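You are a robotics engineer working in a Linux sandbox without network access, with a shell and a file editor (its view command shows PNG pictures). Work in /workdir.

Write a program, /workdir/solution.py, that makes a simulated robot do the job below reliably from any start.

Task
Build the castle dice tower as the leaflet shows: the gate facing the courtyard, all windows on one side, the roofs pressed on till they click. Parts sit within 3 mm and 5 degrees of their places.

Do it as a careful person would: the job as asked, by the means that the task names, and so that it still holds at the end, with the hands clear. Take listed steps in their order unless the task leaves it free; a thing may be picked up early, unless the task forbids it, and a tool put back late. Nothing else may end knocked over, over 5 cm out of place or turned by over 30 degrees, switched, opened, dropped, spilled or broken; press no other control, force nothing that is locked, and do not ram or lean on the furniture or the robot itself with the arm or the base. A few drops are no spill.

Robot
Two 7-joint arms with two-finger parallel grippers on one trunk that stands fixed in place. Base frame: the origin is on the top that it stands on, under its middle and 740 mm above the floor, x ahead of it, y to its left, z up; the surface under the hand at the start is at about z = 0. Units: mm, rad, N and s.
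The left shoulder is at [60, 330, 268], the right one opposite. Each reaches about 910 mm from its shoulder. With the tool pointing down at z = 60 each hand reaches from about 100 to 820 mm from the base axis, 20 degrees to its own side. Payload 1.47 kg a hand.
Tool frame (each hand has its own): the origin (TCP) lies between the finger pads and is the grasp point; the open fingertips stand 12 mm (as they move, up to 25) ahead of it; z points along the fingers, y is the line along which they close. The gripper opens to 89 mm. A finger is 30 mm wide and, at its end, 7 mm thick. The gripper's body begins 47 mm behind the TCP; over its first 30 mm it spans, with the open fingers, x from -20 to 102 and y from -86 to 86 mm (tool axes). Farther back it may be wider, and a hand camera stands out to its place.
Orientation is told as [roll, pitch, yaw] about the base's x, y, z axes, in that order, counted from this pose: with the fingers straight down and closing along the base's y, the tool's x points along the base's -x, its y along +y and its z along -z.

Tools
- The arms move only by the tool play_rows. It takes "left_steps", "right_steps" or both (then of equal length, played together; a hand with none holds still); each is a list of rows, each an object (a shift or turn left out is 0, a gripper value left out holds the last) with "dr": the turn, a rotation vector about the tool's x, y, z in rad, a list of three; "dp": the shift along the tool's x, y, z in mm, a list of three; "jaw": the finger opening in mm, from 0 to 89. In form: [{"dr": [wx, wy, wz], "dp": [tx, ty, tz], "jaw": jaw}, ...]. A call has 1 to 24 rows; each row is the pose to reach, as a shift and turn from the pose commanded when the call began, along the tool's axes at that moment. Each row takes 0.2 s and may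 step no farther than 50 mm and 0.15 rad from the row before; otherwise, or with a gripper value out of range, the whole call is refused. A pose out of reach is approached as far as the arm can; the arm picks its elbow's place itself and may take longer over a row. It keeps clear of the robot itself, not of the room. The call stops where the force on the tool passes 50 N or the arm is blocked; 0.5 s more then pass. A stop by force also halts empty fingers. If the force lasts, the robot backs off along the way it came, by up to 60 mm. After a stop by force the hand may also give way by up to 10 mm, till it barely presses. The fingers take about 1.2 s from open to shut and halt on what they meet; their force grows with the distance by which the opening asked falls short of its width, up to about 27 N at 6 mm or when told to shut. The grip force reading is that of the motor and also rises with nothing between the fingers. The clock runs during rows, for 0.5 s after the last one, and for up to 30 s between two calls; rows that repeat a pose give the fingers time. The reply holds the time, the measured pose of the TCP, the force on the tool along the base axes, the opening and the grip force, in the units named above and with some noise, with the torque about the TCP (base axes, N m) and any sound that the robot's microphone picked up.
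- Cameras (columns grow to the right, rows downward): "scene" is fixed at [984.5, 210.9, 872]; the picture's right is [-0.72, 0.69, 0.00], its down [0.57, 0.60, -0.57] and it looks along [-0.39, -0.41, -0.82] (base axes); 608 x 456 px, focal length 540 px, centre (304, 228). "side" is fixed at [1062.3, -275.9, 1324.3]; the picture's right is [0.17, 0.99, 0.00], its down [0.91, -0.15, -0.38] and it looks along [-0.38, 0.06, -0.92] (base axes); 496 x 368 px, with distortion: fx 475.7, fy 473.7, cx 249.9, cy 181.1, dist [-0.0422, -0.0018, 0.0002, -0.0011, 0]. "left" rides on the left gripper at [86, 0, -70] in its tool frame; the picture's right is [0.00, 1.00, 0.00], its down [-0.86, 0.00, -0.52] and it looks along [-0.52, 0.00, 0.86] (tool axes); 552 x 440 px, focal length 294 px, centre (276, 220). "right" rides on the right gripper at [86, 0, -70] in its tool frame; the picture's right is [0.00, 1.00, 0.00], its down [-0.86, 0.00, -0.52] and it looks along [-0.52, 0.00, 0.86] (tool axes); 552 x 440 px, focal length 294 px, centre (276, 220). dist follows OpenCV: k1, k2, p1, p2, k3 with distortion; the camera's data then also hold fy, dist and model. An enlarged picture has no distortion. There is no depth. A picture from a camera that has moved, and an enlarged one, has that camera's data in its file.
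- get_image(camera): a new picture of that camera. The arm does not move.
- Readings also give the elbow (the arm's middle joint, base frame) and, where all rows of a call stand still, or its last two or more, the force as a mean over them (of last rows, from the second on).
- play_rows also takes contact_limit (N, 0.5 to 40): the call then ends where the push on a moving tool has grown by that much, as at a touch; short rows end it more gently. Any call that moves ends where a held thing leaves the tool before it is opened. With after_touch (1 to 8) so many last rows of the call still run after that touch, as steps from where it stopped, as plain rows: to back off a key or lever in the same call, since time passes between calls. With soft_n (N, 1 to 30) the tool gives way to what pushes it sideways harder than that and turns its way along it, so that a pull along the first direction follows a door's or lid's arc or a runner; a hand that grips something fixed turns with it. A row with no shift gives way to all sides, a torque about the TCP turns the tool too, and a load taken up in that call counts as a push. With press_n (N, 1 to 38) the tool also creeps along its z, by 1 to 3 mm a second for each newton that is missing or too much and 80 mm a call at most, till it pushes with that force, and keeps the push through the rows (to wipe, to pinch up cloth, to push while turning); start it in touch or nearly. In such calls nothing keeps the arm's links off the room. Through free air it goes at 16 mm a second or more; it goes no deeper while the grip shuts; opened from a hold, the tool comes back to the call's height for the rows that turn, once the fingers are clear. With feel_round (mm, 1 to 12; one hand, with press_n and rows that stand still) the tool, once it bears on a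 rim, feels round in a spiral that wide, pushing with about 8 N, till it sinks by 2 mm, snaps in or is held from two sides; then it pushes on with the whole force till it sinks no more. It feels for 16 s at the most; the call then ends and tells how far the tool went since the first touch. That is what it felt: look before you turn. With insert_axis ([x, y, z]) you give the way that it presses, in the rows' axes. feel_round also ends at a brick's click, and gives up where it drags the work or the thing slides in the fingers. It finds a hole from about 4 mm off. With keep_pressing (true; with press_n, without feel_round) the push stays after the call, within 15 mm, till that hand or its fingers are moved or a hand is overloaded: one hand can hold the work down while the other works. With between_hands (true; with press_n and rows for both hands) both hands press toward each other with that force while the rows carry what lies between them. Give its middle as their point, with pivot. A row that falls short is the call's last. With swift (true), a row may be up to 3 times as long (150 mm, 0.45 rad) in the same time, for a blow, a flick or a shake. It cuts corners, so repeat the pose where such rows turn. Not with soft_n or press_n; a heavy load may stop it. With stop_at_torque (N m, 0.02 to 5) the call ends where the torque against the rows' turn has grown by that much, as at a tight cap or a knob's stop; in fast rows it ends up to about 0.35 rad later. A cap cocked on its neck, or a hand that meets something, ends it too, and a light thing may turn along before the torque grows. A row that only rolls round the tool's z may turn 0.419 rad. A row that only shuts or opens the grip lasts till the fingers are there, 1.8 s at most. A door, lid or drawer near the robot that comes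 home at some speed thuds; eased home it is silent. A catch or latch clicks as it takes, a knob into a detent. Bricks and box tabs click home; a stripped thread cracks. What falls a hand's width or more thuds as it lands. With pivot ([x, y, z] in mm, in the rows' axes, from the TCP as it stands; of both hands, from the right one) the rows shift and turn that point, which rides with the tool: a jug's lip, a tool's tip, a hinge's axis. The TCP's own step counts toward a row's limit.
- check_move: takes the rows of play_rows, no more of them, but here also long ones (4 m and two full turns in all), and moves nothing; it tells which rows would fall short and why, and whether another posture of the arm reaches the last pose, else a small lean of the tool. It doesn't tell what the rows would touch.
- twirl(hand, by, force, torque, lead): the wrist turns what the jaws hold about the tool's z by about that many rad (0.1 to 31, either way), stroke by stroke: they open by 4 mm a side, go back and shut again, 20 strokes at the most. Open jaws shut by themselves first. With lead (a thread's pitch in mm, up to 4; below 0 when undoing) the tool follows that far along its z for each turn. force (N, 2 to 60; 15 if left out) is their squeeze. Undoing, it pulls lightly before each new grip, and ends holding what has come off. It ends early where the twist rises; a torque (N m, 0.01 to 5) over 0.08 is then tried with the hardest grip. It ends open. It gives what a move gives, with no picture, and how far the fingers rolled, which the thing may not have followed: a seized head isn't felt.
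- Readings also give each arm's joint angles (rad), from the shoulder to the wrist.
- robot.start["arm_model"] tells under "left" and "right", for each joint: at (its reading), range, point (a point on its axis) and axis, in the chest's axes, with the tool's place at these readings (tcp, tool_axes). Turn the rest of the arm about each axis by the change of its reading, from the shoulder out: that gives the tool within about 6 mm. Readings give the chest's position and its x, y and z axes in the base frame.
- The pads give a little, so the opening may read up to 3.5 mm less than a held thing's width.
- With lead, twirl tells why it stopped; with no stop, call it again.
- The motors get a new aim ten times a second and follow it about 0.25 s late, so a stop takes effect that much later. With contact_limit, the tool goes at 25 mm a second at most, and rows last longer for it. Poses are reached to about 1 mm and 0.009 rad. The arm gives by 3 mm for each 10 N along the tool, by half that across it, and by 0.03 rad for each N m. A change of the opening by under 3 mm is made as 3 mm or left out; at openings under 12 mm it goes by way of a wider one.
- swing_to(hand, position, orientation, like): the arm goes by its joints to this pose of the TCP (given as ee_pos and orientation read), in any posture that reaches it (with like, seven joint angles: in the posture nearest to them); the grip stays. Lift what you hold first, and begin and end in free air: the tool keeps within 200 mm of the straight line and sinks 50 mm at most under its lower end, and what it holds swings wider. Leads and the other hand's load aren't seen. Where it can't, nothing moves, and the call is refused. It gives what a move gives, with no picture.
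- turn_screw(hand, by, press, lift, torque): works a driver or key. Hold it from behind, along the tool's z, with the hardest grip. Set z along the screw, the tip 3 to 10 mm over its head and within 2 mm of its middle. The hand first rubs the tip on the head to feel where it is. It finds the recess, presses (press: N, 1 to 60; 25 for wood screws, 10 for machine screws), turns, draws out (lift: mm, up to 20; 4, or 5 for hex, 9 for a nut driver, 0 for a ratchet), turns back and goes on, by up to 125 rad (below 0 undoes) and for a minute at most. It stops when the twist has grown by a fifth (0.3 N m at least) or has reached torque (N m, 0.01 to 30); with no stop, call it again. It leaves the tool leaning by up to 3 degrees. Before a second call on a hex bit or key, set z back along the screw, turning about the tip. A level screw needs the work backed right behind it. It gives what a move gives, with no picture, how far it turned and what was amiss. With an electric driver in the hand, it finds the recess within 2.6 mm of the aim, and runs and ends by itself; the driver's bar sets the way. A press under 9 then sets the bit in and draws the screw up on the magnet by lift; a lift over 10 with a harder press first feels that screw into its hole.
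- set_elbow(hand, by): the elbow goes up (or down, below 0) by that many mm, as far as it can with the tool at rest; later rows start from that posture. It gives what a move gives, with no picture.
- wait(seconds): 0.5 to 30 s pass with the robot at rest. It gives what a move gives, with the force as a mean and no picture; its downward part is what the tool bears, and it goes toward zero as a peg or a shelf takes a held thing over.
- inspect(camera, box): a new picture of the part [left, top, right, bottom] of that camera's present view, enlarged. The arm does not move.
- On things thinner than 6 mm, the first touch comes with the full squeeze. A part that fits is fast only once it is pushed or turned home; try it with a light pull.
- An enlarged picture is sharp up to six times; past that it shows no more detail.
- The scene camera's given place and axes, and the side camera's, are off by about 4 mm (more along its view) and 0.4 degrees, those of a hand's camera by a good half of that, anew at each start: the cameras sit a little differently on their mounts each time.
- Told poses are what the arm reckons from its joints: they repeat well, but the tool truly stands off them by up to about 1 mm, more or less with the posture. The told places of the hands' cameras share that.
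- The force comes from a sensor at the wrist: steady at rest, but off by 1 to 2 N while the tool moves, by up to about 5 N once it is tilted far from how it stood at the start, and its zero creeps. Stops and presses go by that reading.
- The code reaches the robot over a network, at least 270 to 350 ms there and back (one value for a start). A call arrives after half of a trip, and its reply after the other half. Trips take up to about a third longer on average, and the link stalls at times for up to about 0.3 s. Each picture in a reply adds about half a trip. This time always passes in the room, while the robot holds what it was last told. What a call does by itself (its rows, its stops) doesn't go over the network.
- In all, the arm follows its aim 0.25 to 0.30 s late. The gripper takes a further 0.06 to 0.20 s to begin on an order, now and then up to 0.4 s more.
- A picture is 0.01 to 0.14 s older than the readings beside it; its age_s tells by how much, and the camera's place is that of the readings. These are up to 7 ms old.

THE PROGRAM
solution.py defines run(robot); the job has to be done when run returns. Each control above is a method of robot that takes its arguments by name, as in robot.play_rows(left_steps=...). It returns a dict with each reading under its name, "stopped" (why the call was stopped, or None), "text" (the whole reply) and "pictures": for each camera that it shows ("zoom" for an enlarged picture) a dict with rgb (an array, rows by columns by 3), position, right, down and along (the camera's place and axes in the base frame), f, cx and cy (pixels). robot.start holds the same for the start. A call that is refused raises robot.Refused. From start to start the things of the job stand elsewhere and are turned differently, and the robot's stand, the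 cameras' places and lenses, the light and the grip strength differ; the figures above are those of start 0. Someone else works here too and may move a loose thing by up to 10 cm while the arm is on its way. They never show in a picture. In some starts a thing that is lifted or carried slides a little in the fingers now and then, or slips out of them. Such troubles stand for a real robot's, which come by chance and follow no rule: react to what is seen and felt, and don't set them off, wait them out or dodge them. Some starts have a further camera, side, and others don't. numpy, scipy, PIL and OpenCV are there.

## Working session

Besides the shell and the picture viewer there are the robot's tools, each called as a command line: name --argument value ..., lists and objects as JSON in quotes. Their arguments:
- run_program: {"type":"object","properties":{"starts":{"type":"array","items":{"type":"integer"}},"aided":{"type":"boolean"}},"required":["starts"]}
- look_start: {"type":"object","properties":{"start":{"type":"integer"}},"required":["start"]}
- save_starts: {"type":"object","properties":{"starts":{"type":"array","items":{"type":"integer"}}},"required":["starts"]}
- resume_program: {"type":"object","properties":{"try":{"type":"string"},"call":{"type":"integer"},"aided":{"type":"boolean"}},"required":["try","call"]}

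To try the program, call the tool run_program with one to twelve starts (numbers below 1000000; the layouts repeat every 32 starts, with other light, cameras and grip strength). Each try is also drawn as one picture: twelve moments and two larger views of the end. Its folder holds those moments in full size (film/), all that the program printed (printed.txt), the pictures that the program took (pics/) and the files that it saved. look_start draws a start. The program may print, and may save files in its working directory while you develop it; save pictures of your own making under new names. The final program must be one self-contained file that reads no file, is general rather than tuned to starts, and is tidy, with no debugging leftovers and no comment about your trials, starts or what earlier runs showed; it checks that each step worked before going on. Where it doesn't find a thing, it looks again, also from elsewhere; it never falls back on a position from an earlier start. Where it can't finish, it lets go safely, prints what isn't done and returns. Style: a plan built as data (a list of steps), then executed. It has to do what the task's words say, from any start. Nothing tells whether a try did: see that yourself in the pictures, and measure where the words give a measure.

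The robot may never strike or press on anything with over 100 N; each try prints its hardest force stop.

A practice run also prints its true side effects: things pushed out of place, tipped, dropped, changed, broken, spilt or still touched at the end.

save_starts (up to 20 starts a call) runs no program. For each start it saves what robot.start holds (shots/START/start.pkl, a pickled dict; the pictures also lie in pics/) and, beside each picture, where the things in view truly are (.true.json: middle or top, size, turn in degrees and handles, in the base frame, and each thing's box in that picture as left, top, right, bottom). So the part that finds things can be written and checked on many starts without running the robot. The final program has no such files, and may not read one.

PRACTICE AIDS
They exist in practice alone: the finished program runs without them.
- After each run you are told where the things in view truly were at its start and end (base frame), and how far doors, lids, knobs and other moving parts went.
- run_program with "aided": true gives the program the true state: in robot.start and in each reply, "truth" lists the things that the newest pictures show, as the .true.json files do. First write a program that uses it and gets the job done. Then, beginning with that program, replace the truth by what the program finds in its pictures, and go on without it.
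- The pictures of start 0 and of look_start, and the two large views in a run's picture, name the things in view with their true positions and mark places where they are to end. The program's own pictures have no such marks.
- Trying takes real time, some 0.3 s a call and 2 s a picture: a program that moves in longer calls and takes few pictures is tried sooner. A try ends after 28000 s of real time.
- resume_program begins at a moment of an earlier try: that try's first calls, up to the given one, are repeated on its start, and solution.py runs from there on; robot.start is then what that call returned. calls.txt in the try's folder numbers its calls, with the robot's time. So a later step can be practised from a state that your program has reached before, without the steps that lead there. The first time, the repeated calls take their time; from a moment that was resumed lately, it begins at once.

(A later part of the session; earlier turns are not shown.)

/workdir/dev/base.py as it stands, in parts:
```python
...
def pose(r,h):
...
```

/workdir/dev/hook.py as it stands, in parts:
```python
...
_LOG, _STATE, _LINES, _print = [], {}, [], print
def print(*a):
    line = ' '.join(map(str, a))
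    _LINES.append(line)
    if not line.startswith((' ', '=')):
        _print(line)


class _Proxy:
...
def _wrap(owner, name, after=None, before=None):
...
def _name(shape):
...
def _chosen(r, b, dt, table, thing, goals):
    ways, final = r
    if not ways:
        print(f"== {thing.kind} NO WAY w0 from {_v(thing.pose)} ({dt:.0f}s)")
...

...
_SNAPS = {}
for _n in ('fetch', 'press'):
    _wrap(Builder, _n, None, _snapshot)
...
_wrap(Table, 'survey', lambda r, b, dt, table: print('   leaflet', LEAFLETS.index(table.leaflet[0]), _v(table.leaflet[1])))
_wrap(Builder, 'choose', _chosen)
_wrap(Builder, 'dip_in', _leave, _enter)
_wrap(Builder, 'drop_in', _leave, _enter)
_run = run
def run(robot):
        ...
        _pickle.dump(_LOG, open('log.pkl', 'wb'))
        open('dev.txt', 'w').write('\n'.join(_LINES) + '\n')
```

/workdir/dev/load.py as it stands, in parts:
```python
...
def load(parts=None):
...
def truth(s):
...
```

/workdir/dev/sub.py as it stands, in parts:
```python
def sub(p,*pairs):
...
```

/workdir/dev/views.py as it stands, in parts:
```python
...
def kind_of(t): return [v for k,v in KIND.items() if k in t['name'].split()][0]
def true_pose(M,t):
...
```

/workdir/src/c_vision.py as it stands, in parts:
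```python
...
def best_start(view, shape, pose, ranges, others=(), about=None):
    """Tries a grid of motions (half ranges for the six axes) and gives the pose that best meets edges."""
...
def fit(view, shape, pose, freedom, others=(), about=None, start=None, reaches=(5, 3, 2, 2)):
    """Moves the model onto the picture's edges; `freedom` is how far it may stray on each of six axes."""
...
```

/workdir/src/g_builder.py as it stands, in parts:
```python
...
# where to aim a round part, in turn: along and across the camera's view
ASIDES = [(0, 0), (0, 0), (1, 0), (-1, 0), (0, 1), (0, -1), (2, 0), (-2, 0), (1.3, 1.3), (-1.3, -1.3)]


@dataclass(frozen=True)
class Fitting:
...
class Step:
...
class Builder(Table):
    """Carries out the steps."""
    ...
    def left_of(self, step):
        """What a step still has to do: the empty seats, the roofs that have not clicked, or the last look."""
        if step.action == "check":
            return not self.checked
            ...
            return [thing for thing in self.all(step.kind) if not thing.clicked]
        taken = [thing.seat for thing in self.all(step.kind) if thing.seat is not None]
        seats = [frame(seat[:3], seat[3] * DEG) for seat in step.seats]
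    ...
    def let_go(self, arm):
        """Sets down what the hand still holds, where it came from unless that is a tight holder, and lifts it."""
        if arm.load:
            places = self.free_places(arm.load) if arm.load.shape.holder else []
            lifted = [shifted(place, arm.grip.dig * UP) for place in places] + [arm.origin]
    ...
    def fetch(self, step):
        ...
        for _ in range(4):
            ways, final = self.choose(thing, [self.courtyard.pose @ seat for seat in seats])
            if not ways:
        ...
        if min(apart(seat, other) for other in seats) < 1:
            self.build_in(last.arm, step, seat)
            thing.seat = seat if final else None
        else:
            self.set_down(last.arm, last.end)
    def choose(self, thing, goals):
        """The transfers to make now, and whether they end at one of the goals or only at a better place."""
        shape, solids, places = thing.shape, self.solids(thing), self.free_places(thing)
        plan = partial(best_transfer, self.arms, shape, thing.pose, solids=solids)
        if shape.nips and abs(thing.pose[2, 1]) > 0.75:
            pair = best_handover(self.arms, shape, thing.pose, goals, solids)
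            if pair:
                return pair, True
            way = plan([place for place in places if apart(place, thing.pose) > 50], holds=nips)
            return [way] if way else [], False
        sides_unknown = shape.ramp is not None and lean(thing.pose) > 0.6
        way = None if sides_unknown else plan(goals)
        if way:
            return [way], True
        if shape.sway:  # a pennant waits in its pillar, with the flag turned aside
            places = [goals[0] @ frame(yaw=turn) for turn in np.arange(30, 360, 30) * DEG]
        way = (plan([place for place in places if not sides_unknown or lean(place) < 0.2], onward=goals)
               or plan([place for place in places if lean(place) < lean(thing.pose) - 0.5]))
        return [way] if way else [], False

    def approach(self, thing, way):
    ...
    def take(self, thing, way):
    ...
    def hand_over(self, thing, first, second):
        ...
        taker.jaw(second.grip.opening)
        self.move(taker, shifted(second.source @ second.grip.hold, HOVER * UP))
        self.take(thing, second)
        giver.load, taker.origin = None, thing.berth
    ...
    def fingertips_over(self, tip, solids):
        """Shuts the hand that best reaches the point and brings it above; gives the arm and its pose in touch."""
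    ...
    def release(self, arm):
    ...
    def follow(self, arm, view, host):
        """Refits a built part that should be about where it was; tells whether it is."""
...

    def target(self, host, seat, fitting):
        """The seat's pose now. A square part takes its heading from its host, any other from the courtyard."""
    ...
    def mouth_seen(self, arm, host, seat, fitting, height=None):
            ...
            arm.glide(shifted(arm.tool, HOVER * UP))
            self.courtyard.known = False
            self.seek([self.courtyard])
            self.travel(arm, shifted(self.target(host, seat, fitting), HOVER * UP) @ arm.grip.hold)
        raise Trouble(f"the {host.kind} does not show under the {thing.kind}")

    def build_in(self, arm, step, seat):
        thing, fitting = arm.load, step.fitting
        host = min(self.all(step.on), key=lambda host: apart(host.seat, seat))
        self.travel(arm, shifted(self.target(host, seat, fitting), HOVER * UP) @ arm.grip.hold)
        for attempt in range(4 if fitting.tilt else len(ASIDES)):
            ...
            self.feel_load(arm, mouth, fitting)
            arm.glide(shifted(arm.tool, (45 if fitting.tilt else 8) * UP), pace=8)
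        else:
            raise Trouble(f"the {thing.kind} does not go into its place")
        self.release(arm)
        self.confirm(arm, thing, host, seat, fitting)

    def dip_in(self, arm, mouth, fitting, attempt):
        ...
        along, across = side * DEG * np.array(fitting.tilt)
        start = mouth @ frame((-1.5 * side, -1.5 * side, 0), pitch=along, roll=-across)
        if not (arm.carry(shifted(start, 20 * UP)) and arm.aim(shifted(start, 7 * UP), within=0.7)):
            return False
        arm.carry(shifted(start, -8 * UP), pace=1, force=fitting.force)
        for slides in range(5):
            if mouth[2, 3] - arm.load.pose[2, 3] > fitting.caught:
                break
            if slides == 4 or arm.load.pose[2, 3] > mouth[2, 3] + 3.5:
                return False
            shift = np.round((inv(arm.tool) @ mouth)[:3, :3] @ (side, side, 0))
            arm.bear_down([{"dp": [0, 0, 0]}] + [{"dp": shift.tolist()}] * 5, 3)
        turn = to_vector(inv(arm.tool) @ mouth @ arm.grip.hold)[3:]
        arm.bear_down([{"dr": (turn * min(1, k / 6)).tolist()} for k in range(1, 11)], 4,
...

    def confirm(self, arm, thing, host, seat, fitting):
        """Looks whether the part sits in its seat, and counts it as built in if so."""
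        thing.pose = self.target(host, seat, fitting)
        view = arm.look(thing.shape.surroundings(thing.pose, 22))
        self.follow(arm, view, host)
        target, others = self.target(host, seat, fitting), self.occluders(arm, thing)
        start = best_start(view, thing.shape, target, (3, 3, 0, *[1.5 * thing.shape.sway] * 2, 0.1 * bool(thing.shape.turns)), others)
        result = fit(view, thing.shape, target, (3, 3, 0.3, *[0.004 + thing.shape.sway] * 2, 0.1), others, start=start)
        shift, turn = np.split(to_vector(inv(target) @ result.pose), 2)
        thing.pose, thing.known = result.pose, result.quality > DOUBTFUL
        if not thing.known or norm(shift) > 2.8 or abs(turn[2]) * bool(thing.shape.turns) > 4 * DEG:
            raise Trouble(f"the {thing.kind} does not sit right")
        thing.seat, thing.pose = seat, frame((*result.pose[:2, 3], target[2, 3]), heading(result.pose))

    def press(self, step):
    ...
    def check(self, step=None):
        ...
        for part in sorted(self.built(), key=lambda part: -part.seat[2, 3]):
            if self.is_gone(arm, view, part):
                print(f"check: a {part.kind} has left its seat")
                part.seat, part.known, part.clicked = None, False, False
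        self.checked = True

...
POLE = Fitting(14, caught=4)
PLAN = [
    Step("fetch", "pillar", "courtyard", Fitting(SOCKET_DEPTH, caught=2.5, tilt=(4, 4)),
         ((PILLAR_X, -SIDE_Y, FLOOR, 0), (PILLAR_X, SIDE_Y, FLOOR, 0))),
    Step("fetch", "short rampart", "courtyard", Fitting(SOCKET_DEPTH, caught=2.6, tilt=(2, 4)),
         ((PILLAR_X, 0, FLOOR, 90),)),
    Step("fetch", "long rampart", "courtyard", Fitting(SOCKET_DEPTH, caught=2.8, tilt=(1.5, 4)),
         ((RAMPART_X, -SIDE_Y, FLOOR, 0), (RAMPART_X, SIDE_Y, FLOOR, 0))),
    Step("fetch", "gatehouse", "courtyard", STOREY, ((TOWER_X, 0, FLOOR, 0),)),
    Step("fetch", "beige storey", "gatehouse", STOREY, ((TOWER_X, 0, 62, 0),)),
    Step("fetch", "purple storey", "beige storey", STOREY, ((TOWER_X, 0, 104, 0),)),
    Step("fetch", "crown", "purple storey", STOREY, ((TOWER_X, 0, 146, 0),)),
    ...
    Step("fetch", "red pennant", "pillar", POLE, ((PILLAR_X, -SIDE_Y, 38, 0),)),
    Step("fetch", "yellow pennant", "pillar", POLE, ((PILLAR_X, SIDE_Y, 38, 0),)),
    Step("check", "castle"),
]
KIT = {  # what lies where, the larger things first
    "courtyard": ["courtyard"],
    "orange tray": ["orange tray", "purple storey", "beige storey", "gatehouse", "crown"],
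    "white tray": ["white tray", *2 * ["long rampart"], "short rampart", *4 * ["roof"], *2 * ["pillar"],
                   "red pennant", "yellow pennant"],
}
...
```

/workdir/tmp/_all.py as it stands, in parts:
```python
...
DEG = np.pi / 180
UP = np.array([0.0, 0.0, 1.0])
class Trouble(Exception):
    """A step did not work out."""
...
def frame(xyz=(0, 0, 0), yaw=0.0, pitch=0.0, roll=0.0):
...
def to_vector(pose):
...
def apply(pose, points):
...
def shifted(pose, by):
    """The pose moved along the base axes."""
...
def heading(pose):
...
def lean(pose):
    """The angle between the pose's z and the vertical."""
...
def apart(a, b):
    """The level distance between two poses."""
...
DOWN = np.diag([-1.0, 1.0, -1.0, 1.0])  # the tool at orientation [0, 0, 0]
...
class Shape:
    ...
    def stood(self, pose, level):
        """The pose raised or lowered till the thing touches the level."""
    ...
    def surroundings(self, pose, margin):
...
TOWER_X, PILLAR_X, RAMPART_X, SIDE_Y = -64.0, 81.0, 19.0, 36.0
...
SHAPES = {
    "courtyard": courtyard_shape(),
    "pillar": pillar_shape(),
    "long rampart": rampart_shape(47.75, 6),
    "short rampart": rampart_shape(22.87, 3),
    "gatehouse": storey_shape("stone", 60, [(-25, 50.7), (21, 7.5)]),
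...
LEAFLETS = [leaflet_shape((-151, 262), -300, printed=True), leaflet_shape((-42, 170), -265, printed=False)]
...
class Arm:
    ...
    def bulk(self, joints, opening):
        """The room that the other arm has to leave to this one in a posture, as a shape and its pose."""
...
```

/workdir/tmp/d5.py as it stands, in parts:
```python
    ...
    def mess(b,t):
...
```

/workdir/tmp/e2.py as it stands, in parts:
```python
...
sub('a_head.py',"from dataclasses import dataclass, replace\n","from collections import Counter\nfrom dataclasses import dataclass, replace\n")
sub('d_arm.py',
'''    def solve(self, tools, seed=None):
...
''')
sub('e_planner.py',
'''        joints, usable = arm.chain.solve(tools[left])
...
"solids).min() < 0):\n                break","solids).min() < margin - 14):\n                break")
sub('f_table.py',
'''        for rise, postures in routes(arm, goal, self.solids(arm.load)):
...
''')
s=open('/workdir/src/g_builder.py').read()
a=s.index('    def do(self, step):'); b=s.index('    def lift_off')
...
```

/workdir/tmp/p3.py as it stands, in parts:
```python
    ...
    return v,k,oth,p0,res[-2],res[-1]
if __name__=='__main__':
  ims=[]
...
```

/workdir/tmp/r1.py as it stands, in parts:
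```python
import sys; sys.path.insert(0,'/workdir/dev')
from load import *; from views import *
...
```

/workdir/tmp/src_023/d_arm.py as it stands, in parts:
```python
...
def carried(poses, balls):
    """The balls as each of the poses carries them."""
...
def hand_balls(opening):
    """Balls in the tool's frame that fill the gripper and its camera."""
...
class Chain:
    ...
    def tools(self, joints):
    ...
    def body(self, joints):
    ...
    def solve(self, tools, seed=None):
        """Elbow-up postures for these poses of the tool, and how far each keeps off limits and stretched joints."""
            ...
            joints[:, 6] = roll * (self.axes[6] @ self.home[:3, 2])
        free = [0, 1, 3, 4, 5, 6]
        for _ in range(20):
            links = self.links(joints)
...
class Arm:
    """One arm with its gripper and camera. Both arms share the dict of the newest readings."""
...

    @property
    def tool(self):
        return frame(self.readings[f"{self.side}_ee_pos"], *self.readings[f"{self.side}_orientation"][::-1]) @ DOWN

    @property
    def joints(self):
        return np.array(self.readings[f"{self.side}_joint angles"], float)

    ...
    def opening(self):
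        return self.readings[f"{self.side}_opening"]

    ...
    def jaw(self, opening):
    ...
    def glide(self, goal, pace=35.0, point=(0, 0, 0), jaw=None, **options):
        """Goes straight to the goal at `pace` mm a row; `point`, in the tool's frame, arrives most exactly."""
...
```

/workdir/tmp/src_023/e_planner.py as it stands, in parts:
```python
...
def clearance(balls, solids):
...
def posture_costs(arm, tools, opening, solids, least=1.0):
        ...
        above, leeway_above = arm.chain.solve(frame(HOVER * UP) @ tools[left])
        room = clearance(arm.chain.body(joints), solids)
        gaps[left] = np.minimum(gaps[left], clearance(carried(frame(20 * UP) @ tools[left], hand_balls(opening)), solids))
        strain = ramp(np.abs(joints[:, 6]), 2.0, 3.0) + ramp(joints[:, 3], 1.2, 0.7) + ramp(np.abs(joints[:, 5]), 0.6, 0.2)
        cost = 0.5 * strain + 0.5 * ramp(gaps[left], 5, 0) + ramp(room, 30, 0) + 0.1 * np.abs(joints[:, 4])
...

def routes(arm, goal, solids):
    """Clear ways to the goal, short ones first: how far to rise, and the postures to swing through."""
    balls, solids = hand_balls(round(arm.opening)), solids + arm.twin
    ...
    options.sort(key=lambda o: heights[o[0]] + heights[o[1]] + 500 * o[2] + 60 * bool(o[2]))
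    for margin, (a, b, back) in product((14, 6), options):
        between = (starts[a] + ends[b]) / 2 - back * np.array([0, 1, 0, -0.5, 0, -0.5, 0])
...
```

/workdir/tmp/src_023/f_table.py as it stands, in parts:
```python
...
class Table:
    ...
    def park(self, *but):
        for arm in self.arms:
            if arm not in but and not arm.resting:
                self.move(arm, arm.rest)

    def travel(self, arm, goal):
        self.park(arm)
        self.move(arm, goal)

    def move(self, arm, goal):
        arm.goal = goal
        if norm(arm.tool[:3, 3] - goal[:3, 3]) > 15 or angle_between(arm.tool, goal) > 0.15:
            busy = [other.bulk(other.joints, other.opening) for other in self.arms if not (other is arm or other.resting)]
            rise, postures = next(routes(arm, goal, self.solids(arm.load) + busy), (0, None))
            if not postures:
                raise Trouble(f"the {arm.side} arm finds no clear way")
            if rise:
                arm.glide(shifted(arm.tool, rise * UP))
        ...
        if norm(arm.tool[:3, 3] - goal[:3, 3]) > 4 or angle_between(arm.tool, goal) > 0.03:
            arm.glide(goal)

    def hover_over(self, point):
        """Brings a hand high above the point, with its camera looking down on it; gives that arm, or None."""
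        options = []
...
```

```bash
cd /workdir && cat > tmp/e.py <<'EOF'
import sys; sys.path.insert(0,'/workdir/dev')
from sub import sub
sub('d_arm.py','''    @property
    def resting(self):
''','''    @property
    def force(self):
        return np.array(self.readings[f"{self.side}_wrist_force"], float)

    @property
    def resting(self):
''')
sub('e_planner.py',
'''        room = clearance(arm.chain.body(joints), solids)
        gaps[left] = np.minimum(gaps[left], clearance(carried(frame(20 * UP) @ tools[left], hand_balls(opening)), solids))
''','''        room = np.minimum(clearance(arm.chain.body(joints), solids), clearance(arm.chain.body(above), solids))
        for height, margin in ((20, 0), (HOVER, 6)):
            hand = carried(frame(height * UP) @ tools[left], hand_balls(opening))
            gaps[left] = np.minimum(gaps[left], clearance(hand, solids) - margin)
''',
'''def routes(arm, goal, solids):
''','''def best_turn(arms, shape, pose, angle, solids):
    """The transfer that turns a part on the spot, by the angle or as much of it as one grip allows; or None."""
    path = pose @ np.array([frame(yaw=turn) for turn in np.linspace(0, np.clip(angle, -2.6, 2.6), 14)])
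    some, ways = grips(shape)[:60], []
    for arm in arms:
        for grip, costs in zip(some, grip_costs(arm, some, path, solids, letting_go=False)):
            costs = np.maximum.accumulate(costs) + np.linspace(5, 0, len(path))
            end = 1 + costs[1:].argmin()
            cost = costs[end] + grip.cost + norm(grip.hold[:2, 3]) / 5 + 0.3 * arm.resting
            ways.append(Transfer(cost, arm, grip, pose, end, path[end]))
    return min((way for way in ways if np.isfinite(way.cost)), key=lambda way: way.cost, default=None)


def routes(arm, goal, solids):
''',
'''product((14, 6), options)''','''product((14, 6, 2), options)''')
sub('g_builder.py',
'''        """What a step still has to do: the empty seats, the roofs that have not clicked, or the last look."""
''','''        """What a step still has to do: the empty seats, the parts to press or to turn, or the last look."""
''',
'''        taken = [thing.seat''','''        if step.action == "turn":
            return [thing for thing in self.all(step.kind) if thing.seat is None or abs(heading(thing.seat)) > 2 * DEG]
        taken = [thing.seat''',
'''        if arm.load:
            places =''','''        if arm.load and arm.load.seat is not None:
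            self.release(arm)
        if arm.load:
            places =''',
'''            ways, final = self.choose(''','''            ways = self.choose(''',
'''            self.build_in(last.arm, step, seat)
            thing.seat = seat if final else None
''','''            self.build_in(last.arm, step, seat)
''',
'''        """The transfers to make now, and whether they end at one of the goals or only at a better place."""
        shape, solids, places = thing.shape, self.solids(thing), self.free_places(thing)
        plan = partial(best_transfer, self.arms, shape, thing.pose, solids=solids)
        if shape.nips and abs(thing.pose[2, 1]) > 0.75:
            pair = best_handover(self.arms, shape, thing.pose, goals, solids)
            if pair:
                return pair, True
            way = plan([place for place in places if apart(place, thing.pose) > 50], holds=nips)
            return [way] if way else [], False
        sides_unknown = shape.ramp is not None and lean(thing.pose) > 0.6
        way = None if sides_unknown else plan(goals)
        if way:
            return [way], True
        if shape.sway:  # a pennant waits in its pillar, with the flag turned aside
            places = [goals[0] @ frame(yaw=turn) for turn in np.arange(30, 360, 30) * DEG]
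        way = (plan([place for place in places if not sides_unknown or lean(place) < 0.2], onward=goals)
               or plan([place for place in places if lean(place) < lean(thing.pose) - 0.5]))
        return [way] if way else [], False
''','''        """The transfers to make now; they end at one of the goals, or else at a better place to start from."""
        shape, solids, places = thing.shape, self.solids(thing), self.free_places(thing)
        plan = partial(best_transfer, self.arms, shape, thing.pose, solids=solids)
        flat = shape.nips and abs(thing.pose[2, 1]) > 0.75
        sides_unknown = shape.ramp is not None and lean(thing.pose) > 0.6
        for turns in [] if sides_unknown else FLAG_TURNS if shape.sway else FLAG_TURNS[:1]:
            ends = [goal @ frame(yaw=turn * DEG) for goal, turn in product(goals, turns)]
            ways = best_handover(self.arms, shape, thing.pose, ends, solids) if flat else [plan(ends)]
            if ways and ways[0]:
                return ways
        if flat:
            way = plan([place for place in places if apart(place, thing.pose) > 50], holds=nips)
        else:
            way = (plan([place for place in places if not sides_unknown or lean(place) < 0.2], onward=goals)
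                   or plan([place for place in places if lean(place) < lean(thing.pose) - 0.5]))
        return [way] if way else []
''',
'''(-1.3, -1.3)]
''','''(-1.3, -1.3)]
# degrees by which a pennant may point aside as it goes into its pillar, the best first
FLAG_TURNS = [(0,), (-60, -30, 30, 60), range(90, 271, 30)]
''',
'''        host = min(self.all(step.on), key=lambda host: apart(host.seat, seat))
        self.travel''','''        host = self.host(step, seat)
        self.travel''',
'''    def target(self, host''','''    def host(self, step, seat):
        return min(self.all(step.on), key=lambda host: apart(host.seat, seat))

    def target(self, host''',
'''            arm.glide(shifted(arm.tool, (45 if fitting.tilt else 8) * UP), pace=8)
''','''            arm.glide(shifted(arm.tool, (12 if fitting.tilt else 8) * UP), pace=8)
            if fitting.tilt and arm.carry(shifted(mouth, 15 * UP)):
                arm.carry(shifted(mouth, 48 * UP))
''',
'''        self.confirm(arm, thing, host, seat, fitting)
''','''        self.confirm(arm, thing, step, seat)
''',
'''        start = mouth @ frame((-1.5 * side, -1.5 * side, 0), pitch=along, roll=-across)
        if not (arm.carry(shifted(start, 20 * UP)) and arm.aim(shifted(start, 7 * UP), within=0.7)):
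            return False
        arm.carry(shifted(start, -8 * UP), pace=1, force=fitting.force)
        for slides in range(5):
            if mouth[2, 3] - arm.load.pose[2, 3] > fitting.caught:
                break
            if slides == 4 or arm.load.pose[2, 3] > mouth[2, 3] + 3.5:
                return False
            shift = np.round((inv(arm.tool) @ mouth)[:3, :3] @ (side, side, 0))
            arm.bear_down([{"dp": [0, 0, 0]}] + [{"dp": shift.tolist()}] * 5, 3)
''','''        start = mouth @ frame((-2.1 * side, -1.5 * side, 0), pitch=along, roll=-across)
        if not (arm.carry(shifted(mouth, 18 * UP)) and arm.aim(shifted(start, 7 * UP), within=0.7)):
            return False
        idle = arm.force
        arm.carry(shifted(start, -8 * UP), pace=1, force=fitting.force)
        for slides in range(7):
            if mouth[2, 3] - arm.load.pose[2, 3] > fitting.caught:
                break
            if slides == 6 or arm.load.pose[2, 3] > mouth[2, 3] + 3.5:
                return False
            free = side * (idle - arm.force) @ mouth[:3, :2] < 2.2  # along which of its axes no wall is met yet
            shift = np.round((inv(arm.tool) @ mouth)[:3, :2] @ (side * free))
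            arm.bear_down([{"dp": [0, 0, 0]}] + [{"dp": shift.tolist()}] * 5, 3 if free.any() else 8)
''',
'''    def confirm(self, arm, thing, host, seat, fitting):
        """Looks whether the part sits in its seat, and counts it as built in if so."""
        thing.pose = self.target(host, seat, fitting)
        view = arm.look(thing.shape.surroundings(thing.pose, 22))
        self.follow(arm, view, host)
        target, others = self.target(host, seat, fitting), self.occluders(arm, thing)
        start = best_start(view, thing.shape, target, (3, 3, 0, *[1.5 * thing.shape.sway] * 2, 0.1 * bool(thing.shape.turns)), others)
        result = fit(view, thing.shape, target, (3, 3, 0.3, *[0.004 + thing.shape.sway] * 2, 0.1), others, start=start)
        shift, turn = np.split(to_vector(inv(target) @ result.pose), 2)
        thing.pose, thing.known = result.pose, result.quality > DOUBTFUL
        if not thing.known or norm(shift) > 2.8 or abs(turn[2]) * bool(thing.shape.turns) > 4 * DEG:
            raise Trouble(f"the {thing.kind} does not sit right")
        thing.seat, thing.pose = seat, frame((*result.pose[:2, 3], target[2, 3]), heading(result.pose))
''','''    def confirm(self, arm, thing, step, seat):
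        """Looks whether the part sits in its seat, and counts it as built in if so."""
        shape, host = thing.shape, self.host(step, seat)
        thing.seat, thing.pose = None, self.target(host, seat, step.fitting)
        view = arm.look(shape.surroundings(thing.pose, 22))
        self.follow(arm, view, host)
        target, others = self.target(host, seat, step.fitting), self.occluders(arm, thing)
        about, play, sway = shifted(target, 7 * UP), 0.4 if shape.sway else 3, 0.004 + shape.sway
        start = best_start(view, shape, target, (play, play, 0, *[1.7 * shape.sway] * 2, 0.1 * bool(shape.turns)),
                           others, about)
        result = fit(view, shape, target, (play, play, 0.3, sway, sway, 0.1), others, about, start)
        shift, turn = np.split(to_vector(inv(target) @ result.pose), 2)
        thing.pose, thing.known = result.pose, result.quality > DOUBTFUL
        if not thing.known or norm(shift) > 2.8 or (shape.turns > 1 and abs(turn[2]) > 4 * DEG):
            raise Trouble(f"the {thing.kind} does not sit right")
        thing.pose = frame((*result.pose[:2, 3], target[2, 3]), heading(target) + turn[2])
        thing.seat = seat @ frame(yaw=turn[2] * bool(shape.sway))

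    def turn(self, step):
        """Takes a pennant by its top and turns it in its pillar, toward where the flag has to point."""
        thing = self.left_of(step)[0]
        way = best_turn(self.arms, thing.shape, thing.pose, -heading(thing.seat), self.solids(thing))
        if way is None:
            raise Trouble(f"no hand can turn the {thing.kind}")
        arm = way.arm
        arm.jaw(way.grip.opening)
        self.travel(arm, shifted(way.source @ way.grip.hold, HOVER * UP))
        self.confirm(arm, thing, step, thing.seat)
        way.source = thing.pose
        self.take(thing, way)
        spin = heading(inv(thing.pose) @ way.end) * arm.tool[2, :3]
        count = int(norm(spin) / 0.13) + 2
        arm.play([{"dr": (spin * min(1, k / count)).tolist()} for k in range(1, count + 3)],
                 pivot=inv(arm.grip.hold)[:3, 3].tolist(), contact_limit=12)
        seat = frame(thing.seat[:3, 3], heading(inv(self.courtyard.pose) @ thing.pose))
        self.release(arm)
        self.confirm(arm, thing, step, seat)
''',
'''            self.courtyard.known = False
            raise Trouble("the courtyard is not where it was")
''','''            self.courtyard.known = False
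            self.seek([self.courtyard])
            raise Trouble("the courtyard was not where it had been")
''',
'''            if self.is_gone(arm, view, part):
                print(f"check: a {part.kind} has left its seat")
                part.seat, part.known, part.clicked = None, False, False
''','''            part.known = not self.is_gone(arm, view, part)
            if not part.known:
                print(f"check: a {part.kind} has left its seat")
                part.seat, part.clicked = None, False
''',
'''    Step("fetch", "yellow pennant", "pillar", POLE, ((PILLAR_X, SIDE_Y, 38, 0),)),
''','''    Step("turn", "red pennant", "pillar", POLE),
    Step("fetch", "yellow pennant", "pillar", POLE, ((PILLAR_X, SIDE_Y, 38, 0),)),
    Step("turn", "yellow pennant", "pillar", POLE),
''',
'caught=2.6, tilt=(2, 4)','caught=2.8, tilt=(3, 4.5)')
s=open('/workdir/dev/hook.py').read()
s=s.replace("    ways, final = r\n","    ways = r\n    final = ways and min(apart(ways[-1].end, g) for g in goals) < 1\n")
s=s.replace("for _n in ('fetch', 'press'):","for _n in ('fetch', 'press', 'turn'):")
s=s.replace("_wrap(Builder, 'choose', _chosen)","_wrap(Builder, 'choose', _chosen)\n_wrap(globals(), 'best_turn', lambda w, b, dt, arms, shape, pose, angle, solids: print(f'== turn {angle / DEG:.1f}', w and f'{w.arm.side} c{w.cost:.1f} by {heading(inv(pose) @ w.end) / DEG:.0f} tilt {lean(w.source @ w.grip.hold @ DOWN) / DEG:.0f}'))\n_wrap(globals(), 'plumbed', lambda r, b, dt, view, shape, pose, about: hasattr(view, 'entry') and view.entry['fits'].append(('plumbed', _name(shape), pose, r, 1)))")
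s=s.replace("    _LINES.append(line)\n","    _LINES.append(line)\n    with open('dev.txt', 'a') as f:\n        f.write(line + '\\n')\n")
s=s.replace("        open('dev.txt', 'w').write('\\n'.join(_LINES) + '\\n')\n","        import resource\n        print(f'peak MB {resource.getrusage(resource.RUSAGE_SELF).ru_maxrss // 1024} cpu {_time.process_time():.0f}')\n")
open('/workdir/dev/hook.py','w').write(s)
EOF
python tmp/e.py; cat > dev/offline.py <<'EOF'
"""a Builder set up from the truth of a saved start, with a purely kinematic robot"""
import sys; sys.path.insert(0,'/workdir/dev')
from load import *; from views import *
M=load(); globals().update({k:v for k,v in vars(M).items() if not k.startswith('__')})
np.set_printoptions(precision=2,suppress=True,linewidth=200)
LEAF=pickle.load(open('/workdir/tmp/leaf.pkl','rb'))
class R:
    class Refused(Exception): pass
def put(arm,joints=None,tool=None):
    if joints is None:
        joints,lee=arm.chain.solve(tool[None],arm.joints); joints=joints[0]
        if lee[0]<0: arm.readings.setdefault('warn',[]).append('unreach')
    tool=arm.chain.tools(joints)[0]
    arm.readings.update({arm.side+'_joint angles':joints,arm.side+'_ee_pos':tool[:3,3],arm.side+'_orientation':Rotation.from_matrix((tool@DOWN)[:3,:3]).as_euler('xyz')})
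    if arm.load: arm.load.pose=arm.tool@inv(arm.grip.hold)
Arm.swing=lambda a,j:put(a,j)
Arm.glide=lambda a,g,*x,**k:put(a,tool=g)
Arm.jaw=lambda a,o:a.readings.update({a.side+'_opening':o})
def builder(s):
    r=R(); r.start=start(s)
    b=Builder(r,[Thing(kind,home) for home,kinds in KIT.items() for kind in kinds])
    b.park()
    for t in truth(s):
        k=kind_of(t); p=true_pose(M,t)
        if t['tilt']>20: p=SHAPES[k].stood(p,4)
        th=[x for x in b.all(k) if not x.known]
        if th: b.relocate(th[0],p)
    def mean(*kinds): return np.mean([t.pose[:3,3] for t in b.known() if t.kind in kinds],0)
    lr=b.all('long rampart')[0].pose; h=heading(lr)
    sr=b.all('short rampart')[0].pose[:3,3]; d=(sr-mean('long rampart'))[:2]; 
    if d@[np.cos(h),np.sin(h)]<0: h+=np.pi
    b.relocate(b.all('white tray')[0],frame(sr*(1,1,0),h)@frame((-75,95,0),np.pi/2))
    b.relocate(b.all('orange tray')[0],frame(mean('gatehouse','crown','beige storey','purple storey')*(1,1,0),h+np.pi/2))
    b.leaflet=(LEAFLETS[0],LEAF[s][0]) if s!=25 else (LEAFLETS[1],frame((334,-117,0),44*DEG))
    return b
def desc(ways,final):
    if not ways: return 'NONE'
    return ('' if final else 'RELAY ')+'+'.join(f"{w.arm.side[0]} c{w.cost:.1f} t{lean(w.source@w.grip.hold@DOWN)/DEG:.0f}>{lean(w.end@w.grip.hold@DOWN)/DEG:.0f}" for w in ways)
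def play(b,t,ways,spot=False):
    w=ways[0]; a=w.arm
    try:
        if a.opening>w.grip.opening+3: a.jaw(w.grip.opening)
        b.travel(a,shifted(w.source@w.grip.hold,HOVER*UP)); a.glide(w.source@w.grip.hold); a.jaw(w.grip.width); a.load,a.grip=t,w.grip
        if spot:
            for k in range(1,11): a.glide(w.source@frame(yaw=k/10*heading(inv(w.source)@w.end))@w.grip.hold)
        else:
            a.glide(shifted(a.tool,HOVER*UP))
            if len(ways)>1:
                b.travel(a,w.end@w.grip.hold); g=a; w=ways[1]; a=w.arm; a.jaw(w.grip.opening)
                b.move(a,shifted(w.source@w.grip.hold,HOVER*UP)); a.glide(w.source@w.grip.hold); a.jaw(w.grip.width); a.load,a.grip=t,w.grip
                g.load=None; g.glide(g.tool@frame((0,0,-80)))
            b.travel(a,shifted(w.end@w.grip.hold,HOVER*UP)); a.glide(w.end@w.grip.hold)
        t.pose=w.end; b.release(a)
        return ' '.join(a.readings.pop('warn',[]))
    except Trouble as e:
        for a in b.arms: a.load=None; put(a,a.chain.solve(a.rest[None])[0][0])
        t.pose=ways[-1].end
        return f' !!{e}'
def simulate(b,mess=None,quiet=True):
    out=[]
    for step in PLAN:
        if step.action=='turn':
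            t=b.all(step.kind)[0]
            for k in range(4):
                if t.seat is None or not b.left_of(step): break
                w=best_turn(b.arms,t.shape,t.pose,-heading(t.seat),b.solids(t))
                if not w: out.append('NOTURN'); break
                out.append(f'turn {heading(t.seat)/DEG:.0f} '+desc([w],1)+play(b,t,[w],True)); t.seat=inv(b.courtyard.pose)@w.end
        if step.action=='press':
            for t in b.all('roof'):
                try: b.fingertips_over(apply(t.pose,26*UP),b.solids(*b.all('roof')))
                except Trouble as e: out.append(f'press !!{e}')
        if step.action=='check':
            try: assert b.hover_over(b.courtyard.middle); b.park()
            except Trouble as e: out.append(f'check !!{e}')
        if step.action!='fetch': continue
        while b.left_of(step):
            loose=[t for t in b.all(step.kind) if t.seat is None and t.known]
            if not loose: out.append(step.kind+' unseen'); break
            t=max(loose,key=lambda t:round(lean(t.pose)))
            tag=mess(b,t) if mess else ''
            seats=[seat@turn for seat in b.left_of(step) for turn in equal_turns(t.shape)]
            ds=[]; t0=time.time(); L='L'*int(lean(t.pose)>1); show=bool(tag); goals=[b.courtyard.pose@x for x in seats]
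            for k in range(4):
                ways=b.choose(t,goals); final=ways and min(apart(ways[-1].end,g) for g in goals)<1
                note=play(b,t,ways) if ways else ''; ds.append(desc(ways,final)+note)
                show|=not final or (ways[0].cost>1.5 and not L) or bool(note)
                if not ways or final: break
            if show: out.append(f"{t.kind[:5]}{L}{tag or ''} {' / '.join(ds)} ({time.time()-t0:.0f}s)")
            t.seat=inv(b.courtyard.pose)@ways[-1].end if ways and final else seats[0]; t.pose=b.courtyard.pose@t.seat
    return out
if __name__=='__main__':
    for s in map(int,sys.argv[1:]): print(s,' | '.join(simulate(builder(s))),flush=True)
EOF
export OMP_NUM_THREADS=1; (timeout 550 python dev/offline.py $(seq 0 2 31) > tmp/o1.txt 2>&1 &  sleep 3; timeout 550 python dev/offline.py $(seq 1 2 31) > tmp/o2.txt 2>&1; wait); sort -n tmp/o1.txt tmp/o2.txt
```

```text
                                                                ~~~~~~~^^^
                                                                ~~~~~~~^^^
    b.park()
    b.park()
    for s in map(int,sys.argv[1:]): print(s,' | '.join(simulate(builder(s))),flush=True)
    for s in map(int,sys.argv[1:]): print(s,' | '.join(simulate(builder(s))),flush=True)
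    raise Trouble(f"the {arm.side} arm finds no clear way")
    raise Trouble(f"the {arm.side} arm finds no clear way")
    self.move(arm, arm.rest)
    self.move(arm, arm.rest)
    ~~~~~~^^
    ~~~~~~^^
    ~~~~~~~~~^^^^^^^^^^^^^^^
    ~~~~~~~~~^^^^^^^^^^^^^^^
  File "/workdir/dev/offline.py", line 22, in builder
  File "/workdir/dev/offline.py", line 22, in builder
  File "/workdir/dev/offline.py", line 93, in <module>
  File "/workdir/dev/offline.py", line 93, in <module>
  File "/workdir/tmp/_all.py", line 1405, in park
  File "/workdir/tmp/_all.py", line 1405, in park
  File "/workdir/tmp/_all.py", line 1417, in move
  File "/workdir/tmp/_all.py", line 1417, in move
0 
Traceback (most recent call last):
Traceback (most recent call last):
_all.Trouble: the left arm finds no clear way
_all.Trouble: the right arm finds no clear way
2 
4 short RELAY l c0.3 t0>0 / r c0.3 t0>0 (1s)
6 
8 
10 
```

```bash
cd /workdir && cat > tmp/d3.py <<'EOF'
import sys; sys.path.insert(0,'/workdir/dev')
from offline import *
for s in range(32):
    r=R(); r.start=start(s)
    b=Builder(r,[Thing(kind,home) for home,kinds in KIT.items() for kind in kinds])
    info=[]
    for a in b.arms:
        o=[x for x in b.arms if x is not a][0]
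        hand=carried(a.tool[None],hand_balls(89)); body=a.chain.body(a.joints)
        f=lambda sol:'%.0f/%.0f'%(clearance(hand,sol)[0],clearance(body,sol)[0])
        info.append(f"{a.side[0]} {a.tool[:3,3].round()} other {f([o.bulk(o.joints,89)])} twin {f(a.twin)} room {f(b.solids())}")
    try: b.park(); ok='ok'
    except Trouble as e: ok=str(e)
    print(s,*info,ok)
EOF
OMP_NUM_THREADS=1 python tmp/d3.py
```

```text
0 l [384.  77. 297.] other 30/30 twin 30/30 room 20/30 r [ 352. -172.  330.] other 30/30 twin 30/30 room 30/30 ok
1 l [462. 268. 241.] other 30/30 twin 30/30 room -36/30 r [ 372. -122.  343.] other 30/30 twin 30/30 room 30/30 the left arm finds no clear way
2 l [429. 174. 251.] other 30/30 twin 30/30 room -26/30 r [ 380. -264.  323.] other 30/30 twin 30/30 room 30/30 ok
3 l [381.  90. 309.] other 30/30 twin 30/30 room 30/30 r [ 412. -212.  320.] other 30/30 twin 30/30 room 30/30 ok
4 l [445. 129. 280.] other 30/30 twin 30/30 room 2/30 r [ 377. -268.  334.] other 30/30 twin 30/30 room 30/30 ok
5 l [371. 126. 345.] other 30/30 twin 30/30 room 30/30 r [ 583. -286.  242.] other 30/30 twin 30/30 room -36/30 ok
6 l [381.  90. 290.] other 30/30 twin 30/30 room 13/30 r [ 411. -213.  296.] other 30/30 twin 30/30 room 19/30 ok
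7 l [384.  80. 305.] other 30/30 twin 30/30 room 28/30 r [ 391. -247.  330.] other 30/30 twin 30/30 room 30/30 ok
8 l [434. 163. 250.] other 30/30 twin 30/30 room -27/30 r [ 412. -208.  264.] other 30/30 twin 30/30 room -13/30 ok
9 l [434. 160. 265.] other 30/30 twin 30/30 room -12/30 r [ 498. -326.  260.] other 30/30 twin 30/30 room -17/30 ok
10 l [442. 137. 278.] other 30/30 twin 30/30 room 1/30 r [ 487. -274.  247.] other 30/30 twin 30/30 room -30/30 ok
11 l [437. 152. 244.] other 30/30 twin 30/30 room -33/30 r [ 495. -322.  275.] other 30/30 twin 30/30 room -2/30 ok
12 l [374. 118. 325.] other 30/30 twin 30/30 room 30/30 r [ 445. -210.  269.] other 30/30 twin 30/30 room -8/30 the right arm finds no clear way
13 l [435. 156. 294.] other 30/30 twin 30/30 room 17/30 r [ 404. -226.  331.] other 30/30 twin 30/30 room 30/30 ok
14 l [415. 204. 257.] other 30/30 twin 30/30 room -20/30 r [381. -93. 299.] other 30/30 twin 30/30 room 22/30 ok
15 l [384.  80. 319.] other 30/30 twin 30/30 room 30/30 r [ 423. -190.  273.] other 30/30 twin 30/30 room -4/30 ok
16 l [379.  96. 342.] other 30/30 twin 30/30 room 30/30 r [ 383. -261.  348.] other 30/30 twin 30/30 room 30/30 ok
17 l [385. 564. 296.] other 30/30 twin 30/30 room 19/30 r [ 411. -213.  320.] other 30/30 twin 30/30 room 30/30 ok
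18 l [384.  79. 321.] other 30/30 twin 30/30 room 30/30 r [ 386. -255.  322.] other 30/30 twin 30/30 room 30/30 ok
19 l [380. 265. 342.] other 30/30 twin 30/30 room 30/30 r [384. -78. 339.] other 30/30 twin 30/30 room 30/30 ok
20 l [433. 162. 274.] other 30/30 twin 30/30 room -3/30 r [ 396. -238.  312.] other 30/30 twin 30/30 room 30/30 ok
21 l [434. 162. 295.] other 30/30 twin 30/30 room 18/30 r [ 393. -244.  328.] other 30/30 twin 30/30 room 30/30 ok
22 l [381.  93. 297.] other 30/30 twin 30/30 room 20/30 r [ 412. -212.  280.] other 30/30 twin 30/30 room 3/30 ok
23 l [376. 108. 300.] other 30/30 twin 30/30 room 23/30 r [ 381. -263.  302.] other 30/30 twin 30/30 room 24/30 ok
24 l [448. 114. 245.] other 30/30 twin 30/30 room -32/30 r [ 424. -185.  257.] other 30/30 twin 30/30 room -20/30 ok
25 l [390. 302. 330.] other 30/30 twin 30/30 room 30/30 r [ 448. -114.  264.] other 30/30 twin 30/30 room -14/30 ok
26 l [384.  75. 340.] other 30/30 twin 30/30 room 30/30 r [ 408. -219.  294.] other 30/30 twin 30/30 room 17/30 ok
27 l [427. 179. 283.] other 30/30 twin 30/30 room 6/30 r [ 422. -190.  312.] other 30/30 twin 30/30 room 30/30 ok
28 l [374. 273. 340.] other 30/30 twin 30/30 room 30/30 r [456. -79. 242.] other 30/30 twin 30/30 room -35/30 ok
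29 l [378. 101. 346.] other 30/30 twin 30/30 room 30/30 r [ 397. -238.  309.] other 30/30 twin 30/30 room 30/30 ok
30 l [449. 111. 271.] other 30/30 twin 30/30 room -6/30 r [ 437. -228.  346.] other 30/30 twin 30/30 room 30/30 ok
31 l [384.  80. 304.] other 30/30 twin 30/30 room 28/30 r [ 397. -237.  268.] other 30/30 twin 30/30 room -9/30 ok
```

```bash
cd /workdir && cat > tmp/d4.py <<'EOF'
import sys; sys.path.insert(0,'/workdir/dev')
from offline import *
for s,k in ((1,0),(12,1)):
    r=R(); r.start=start(s)
    b=Builder(r,[Thing(kind,home) for home,kinds in KIT.items() for kind in kinds])
    if k: b.move(b.arms[0],b.arms[0].rest)
    a=b.arms[k]; print(a.joints, r.start[a.side+'_orientation'], a.chain.tools(a.joints)[0][:3,3], a.tool[:3,3])
    lifts=np.array([frame(h*UP) for h in (0,30,60,100,150)])
    st,lee=a.chain.solve(lifts@a.tool,a.joints); en,le=a.chain.solve(lifts@a.rest); print(st,lee,en,le,sep='\n')
    for i in range(5):
        j=np.linspace(st[i],en[0],30); t=a.chain.tools(j)
        off=t[:,:3,3]-np.linspace(t[0,:3,3],t[-1,:3,3],30)
        print(i,norm(off,axis=1).max(),t[:,2,3].min(),clearance(carried(t,hand_balls(89)),b.solids()).min(),clearance(carried(t,hand_balls(89)),a.twin).min(),clearance(a.chain.body(j),b.solids()+a.twin).min())
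EOF
OMP_NUM_THREADS=1 python tmp/d4.py
```

```text
[ 1.56 -0.7  -1.15  2.19 -0.65  1.34 -2.45] [-0.001, -0.002, 0.002] [461.79 267.78 240.76] [462.1 267.8 240.6]
[[ 1.56 -0.7  -1.15  2.19 -0.65  1.33 -2.45]
 [ 1.89 -1.14 -1.15  2.06 -0.98  1.71 -2.16]
 [ 1.68 -0.82 -1.15  2.05 -0.74  1.51 -2.36]
 [ 1.68 -0.73 -1.15  1.95 -0.66  1.54 -2.42]
 [ 1.74 -0.7  -1.15  1.8  -0.63  1.66 -2.44]]
[ 0.61 -1.   -1.   -1.   -1.  ]
[[-0.56 -0.54  0.    2.25 -0.    1.44 -0.56]
 [-0.56 -0.53  0.    2.15 -0.    1.52 -0.56]
 [-0.56 -0.51  0.    2.05 -0.    1.6  -0.56]
 [-0.56 -0.47  0.    1.9  -0.    1.71 -0.56]
 [-0.56 -0.4   0.    1.69  0.    1.85 -0.56]]
[0.8  0.9  1.   1.15 1.14]
0 59.34177280746816 240.5999999999999 -36.45239756737482 30.0 30.0
1 116.77497548126901 249.94766334810447 -27.262905373510733 30.0 19.221026672287906
2 73.2857408220886 278.7646885957381 1.2877629164773907 30.0 30.0
3 65.12510787915213 309.0271064823303 30.0 30.0 30.0
4 63.72893033308201 329.99996489551745 30.0 30.0 30.0
[ 1.69 -0.7  -1.09  2.14 -0.61  1.41 -2.31] [0.007, 0.004, -0.005] [ 445.18 -209.85  268.75] [ 444.8 -209.5  268.9]
[[ 1.69 -0.71 -1.09  2.14 -0.62  1.41 -2.3 ]
 [ 1.93 -0.97 -1.09  2.03 -0.81  1.66 -2.12]
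 [ 1.56 -0.41 -1.09  1.99 -0.35  1.38 -2.51]
 [ 1.83 -0.73 -1.09  1.87 -0.63  1.63 -2.28]
 [ 1.7  -0.42 -1.09  1.71 -0.35  1.66 -2.48]]
[ 0.75 -1.   -1.   -1.   -1.  ]
[[-0.56 -0.54  0.    2.25  0.    1.44 -0.56]
 [-0.56 -0.53  0.    2.15  0.    1.52 -0.56]
 [-0.56 -0.51  0.    2.05  0.    1.6  -0.56]
 [-0.56 -0.47  0.    1.9   0.    1.71 -0.56]
 [-0.56 -0.4   0.    1.69  0.    1.85 -0.56]]
[0.8  0.9  1.   1.15 1.14]
0 59.23603601954091 268.9000000000003 -8.493032637397619 30.0 30.0
1 86.05824264275574 290.38894939958595 12.965362165803413 30.0 22.687244865448065
2 44.01576114903413 299.6194766698154 21.977738340525605 30.0 30.0
3 62.278316440802506 329.99996462443073 30.0 30.0 30.0
4 42.06794203125833 329.99996462443073 30.0 30.0 30.0
```

```bash
cd /workdir && cat > tmp/e.py <<'EOF'
import sys; sys.path.insert(0,'/workdir/dev')
from sub import sub
sub('d_arm.py','free = [0, 1, 3, 4, 5, 6]\n','free = [k for k in range(7) if k != 2 or seed is not None]\n')
sub('f_table.py','''        self.park(arm)
        self.move(arm, goal)
''','''        """Parks the other arm and moves this one to the goal, if need be by way of its own resting place."""
        self.park(arm)
        if not (self.move(arm, goal) or (self.move(arm, arm.rest) and self.move(arm, goal))):
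            arm.goal = goal
            raise Trouble(f"the {arm.side} arm finds no clear way")
''','''            if arm not in but and not arm.resting:
                self.move(arm, arm.rest)
''','''            if not (arm in but or arm.resting or self.move(arm, arm.rest)):
                raise Trouble(f"the {arm.side} arm cannot get out of the way")
''','''        arm.goal = goal
        if norm(''','''        """Takes the hand to the goal by a clear way; tells whether there was one."""
        arm.goal = goal
        if norm(''','''            if not postures:
                raise Trouble(f"the {arm.side} arm finds no clear way")
''','''            if not postures:
                return False
''','''            arm.glide(goal)

''','''            arm.glide(goal)
        return True

''')
sub('g_builder.py','''        self.move(taker, shifted(second.source @ second.grip.hold, HOVER * UP))
''','''        if not self.move(taker, shifted(second.source @ second.grip.hold, HOVER * UP)):
            raise Trouble(f"the {taker.side} hand cannot get at the {thing.kind}")
''')
EOF
python tmp/e.py; sed -i 's/b.move(a,shifted(w.source@w.grip.hold,HOVER\*UP)); a.glide/b.move(a,shifted(w.source@w.grip.hold,HOVER*UP)) or a.readings.setdefault("warn",[]).append("NOTAKE"); a.glide/' dev/offline.py
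export OMP_NUM_THREADS=1; (timeout 550 python dev/offline.py $(seq 0 2 31) > tmp/o1.txt 2>&1 &  sleep 3; timeout 550 python dev/offline.py $(seq 1 2 31) > tmp/o2.txt 2>&1; wait); sort -n tmp/o1.txt tmp/o2.txt
```

```text
                                                                ~~~~~~~^^^
                                                                ~~~~~~~^^^
                                         ~~~~~~~~~^^^^^^^^^^^^^^^
                                         ~~~~~~~~~^^^^^^^^^^^^^^^
                           ~~~~~~~~~~~~~~~^^^^^^^^^^^^^^^^^^^^^^^^^^^^^^
                           ~~~~~~~~~~~~~~~^^^^^^^^^^^^^^^^^^^^^^^^^^^^^^
                           ~~~~~~~~~~~~~~~~~~~~~~~~~~~~~~~^~~~~~~~~~~~~~~~
                           ~~~~~~~~~~~~~~~~~~~~~~~~~~~~~~~^~~~~~~~~~~~~~~~
                     ~~~~^^^^^^^^^^^^^^^^^^^^^^^^^^^^^^^^^^^^^^^^^^^^^^^^^^^^^^^^^^^^
                     ~~~~^^^^^^^^^^^^^^^^^^^^^^^^^^^^^^^^^^^^^^^^^^^^^^^^^^^^^^^^^^^^
    b.park()
    b.park()
    for s in map(int,sys.argv[1:]): print(s,' | '.join(simulate(builder(s))),flush=True)
    for s in map(int,sys.argv[1:]): print(s,' | '.join(simulate(builder(s))),flush=True)
    if not (arm in but or arm.resting or self.move(arm, arm.rest)):
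    if not (arm in but or arm.resting or self.move(arm, arm.rest)):
    rise, postures = next(routes(arm, goal, self.solids(arm.load) + busy), (0, None))
    rise, postures = next(routes(arm, goal, self.solids(arm.load) + busy), (0, None))
    starts, start_leeway = arm.chain.solve(lifts @ arm.tool, arm.joints)
    starts, start_leeway = arm.chain.solve(lifts @ arm.tool, arm.joints)
    step = np.linalg.solve(gain @ gain.transpose(0, 2, 1) + 25 * np.eye(6), gain @ error[..., None])[..., 0]
    step = np.linalg.solve(gain @ gain.transpose(0, 2, 1) + 25 * np.eye(6), gain @ error[..., None])[..., 0]
    ~~~~~~^^
    ~~~~~~^^
  File "/workdir/dev/offline.py", line 22, in builder
  File "/workdir/dev/offline.py", line 22, in builder
  File "/workdir/dev/offline.py", line 93, in <module>
  File "/workdir/dev/offline.py", line 93, in <module>
  File "/workdir/tmp/_all.py", line 1308, in routes
  File "/workdir/tmp/_all.py", line 1308, in routes
  File "/workdir/tmp/_all.py", line 1404, in park
  File "/workdir/tmp/_all.py", line 1404, in park
  File "/workdir/tmp/_all.py", line 1419, in move
  File "/workdir/tmp/_all.py", line 1419, in move
  File "/workdir/tmp/_all.py", line 970, in solve
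  File "/workdir/tmp/_all.py", line 970, in solve
Traceback (most recent call last):
Traceback (most recent call last):
ValueError: operands could not be broadcast together with shapes (5,7,7) (6,6) 
ValueError: operands could not be broadcast together with shapes (5,7,7) (6,6) 
```

```bash
cd /workdir && sed -i 's/25 \* np.eye(6), gain/25 * np.eye(len(free)), gain/' src/d_arm.py
export OMP_NUM_THREADS=1; (timeout 550 python dev/offline.py $(seq 0 2 31) > tmp/o1.txt 2>&1 &  sleep 3; timeout 550 python dev/offline.py $(seq 1 2 31) > tmp/o2.txt 2>&1; wait); sort -n tmp/o1.txt tmp/o2.txt
```

```text
  arm.swing(joints)
  arm.swing(joints)
/workdir/tmp/_all.py:1425: UserWarning: Gimbal lock detected. Setting third angle to zero since it is not possible to uniquely determine all angles.
/workdir/tmp/_all.py:1425: UserWarning: Gimbal lock detected. Setting third angle to zero since it is not possible to uniquely determine all angles.
0 
1 roof NONE (33s) | turn 60 r c0.4 t0>0 | yello r c1.7 t30>30 (1s) | turn -60 r c0.4 t0>0
2 
3 
4 short RELAY l c0.3 t0>0 / r c0.3 t0>0 (1s)
5 
6 
7 
8 
9 
10 
11 
12 
13 
14 roof NONE (32s) | red p r c2.4 t8>8 (0s) | turn -60 r c0.4 t0>0
15 
16 
17 short RELAY l c0.3 t0>0 / r c0.3 t0>0 (1s)
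18 short RELAY l c0.3 t0>0 / r c0.3 t0>0 (1s)
19 roof NONE (28s) | red p r c2.3 t8>8 (0s) | turn -60 l c1.0 t0>0
20 
21 
22 
23 
24 short RELAY l c0.3 t0>0 / r c0.3 t0>0 (1s)
25 roof NONE (32s) | turn -60 r c0.4 t0>0 | turn -60 r c0.4 t0>0
26 short l c2.9 t30>30 (0s)
27 
28 roof NONE (26s) | red p r c2.4 t8>8 (0s) | turn -60 l c1.0 t0>0
29 short RELAY l c0.3 t0>0 / r c0.3 t0>0 (1s)
30 roof r c1.6 t8>8 (1s)
31 roofL RELAY l c4.5 t14>4 / r c3.8 t34>82 (42s) | roof r c1.6 t8>8 (1s)
```

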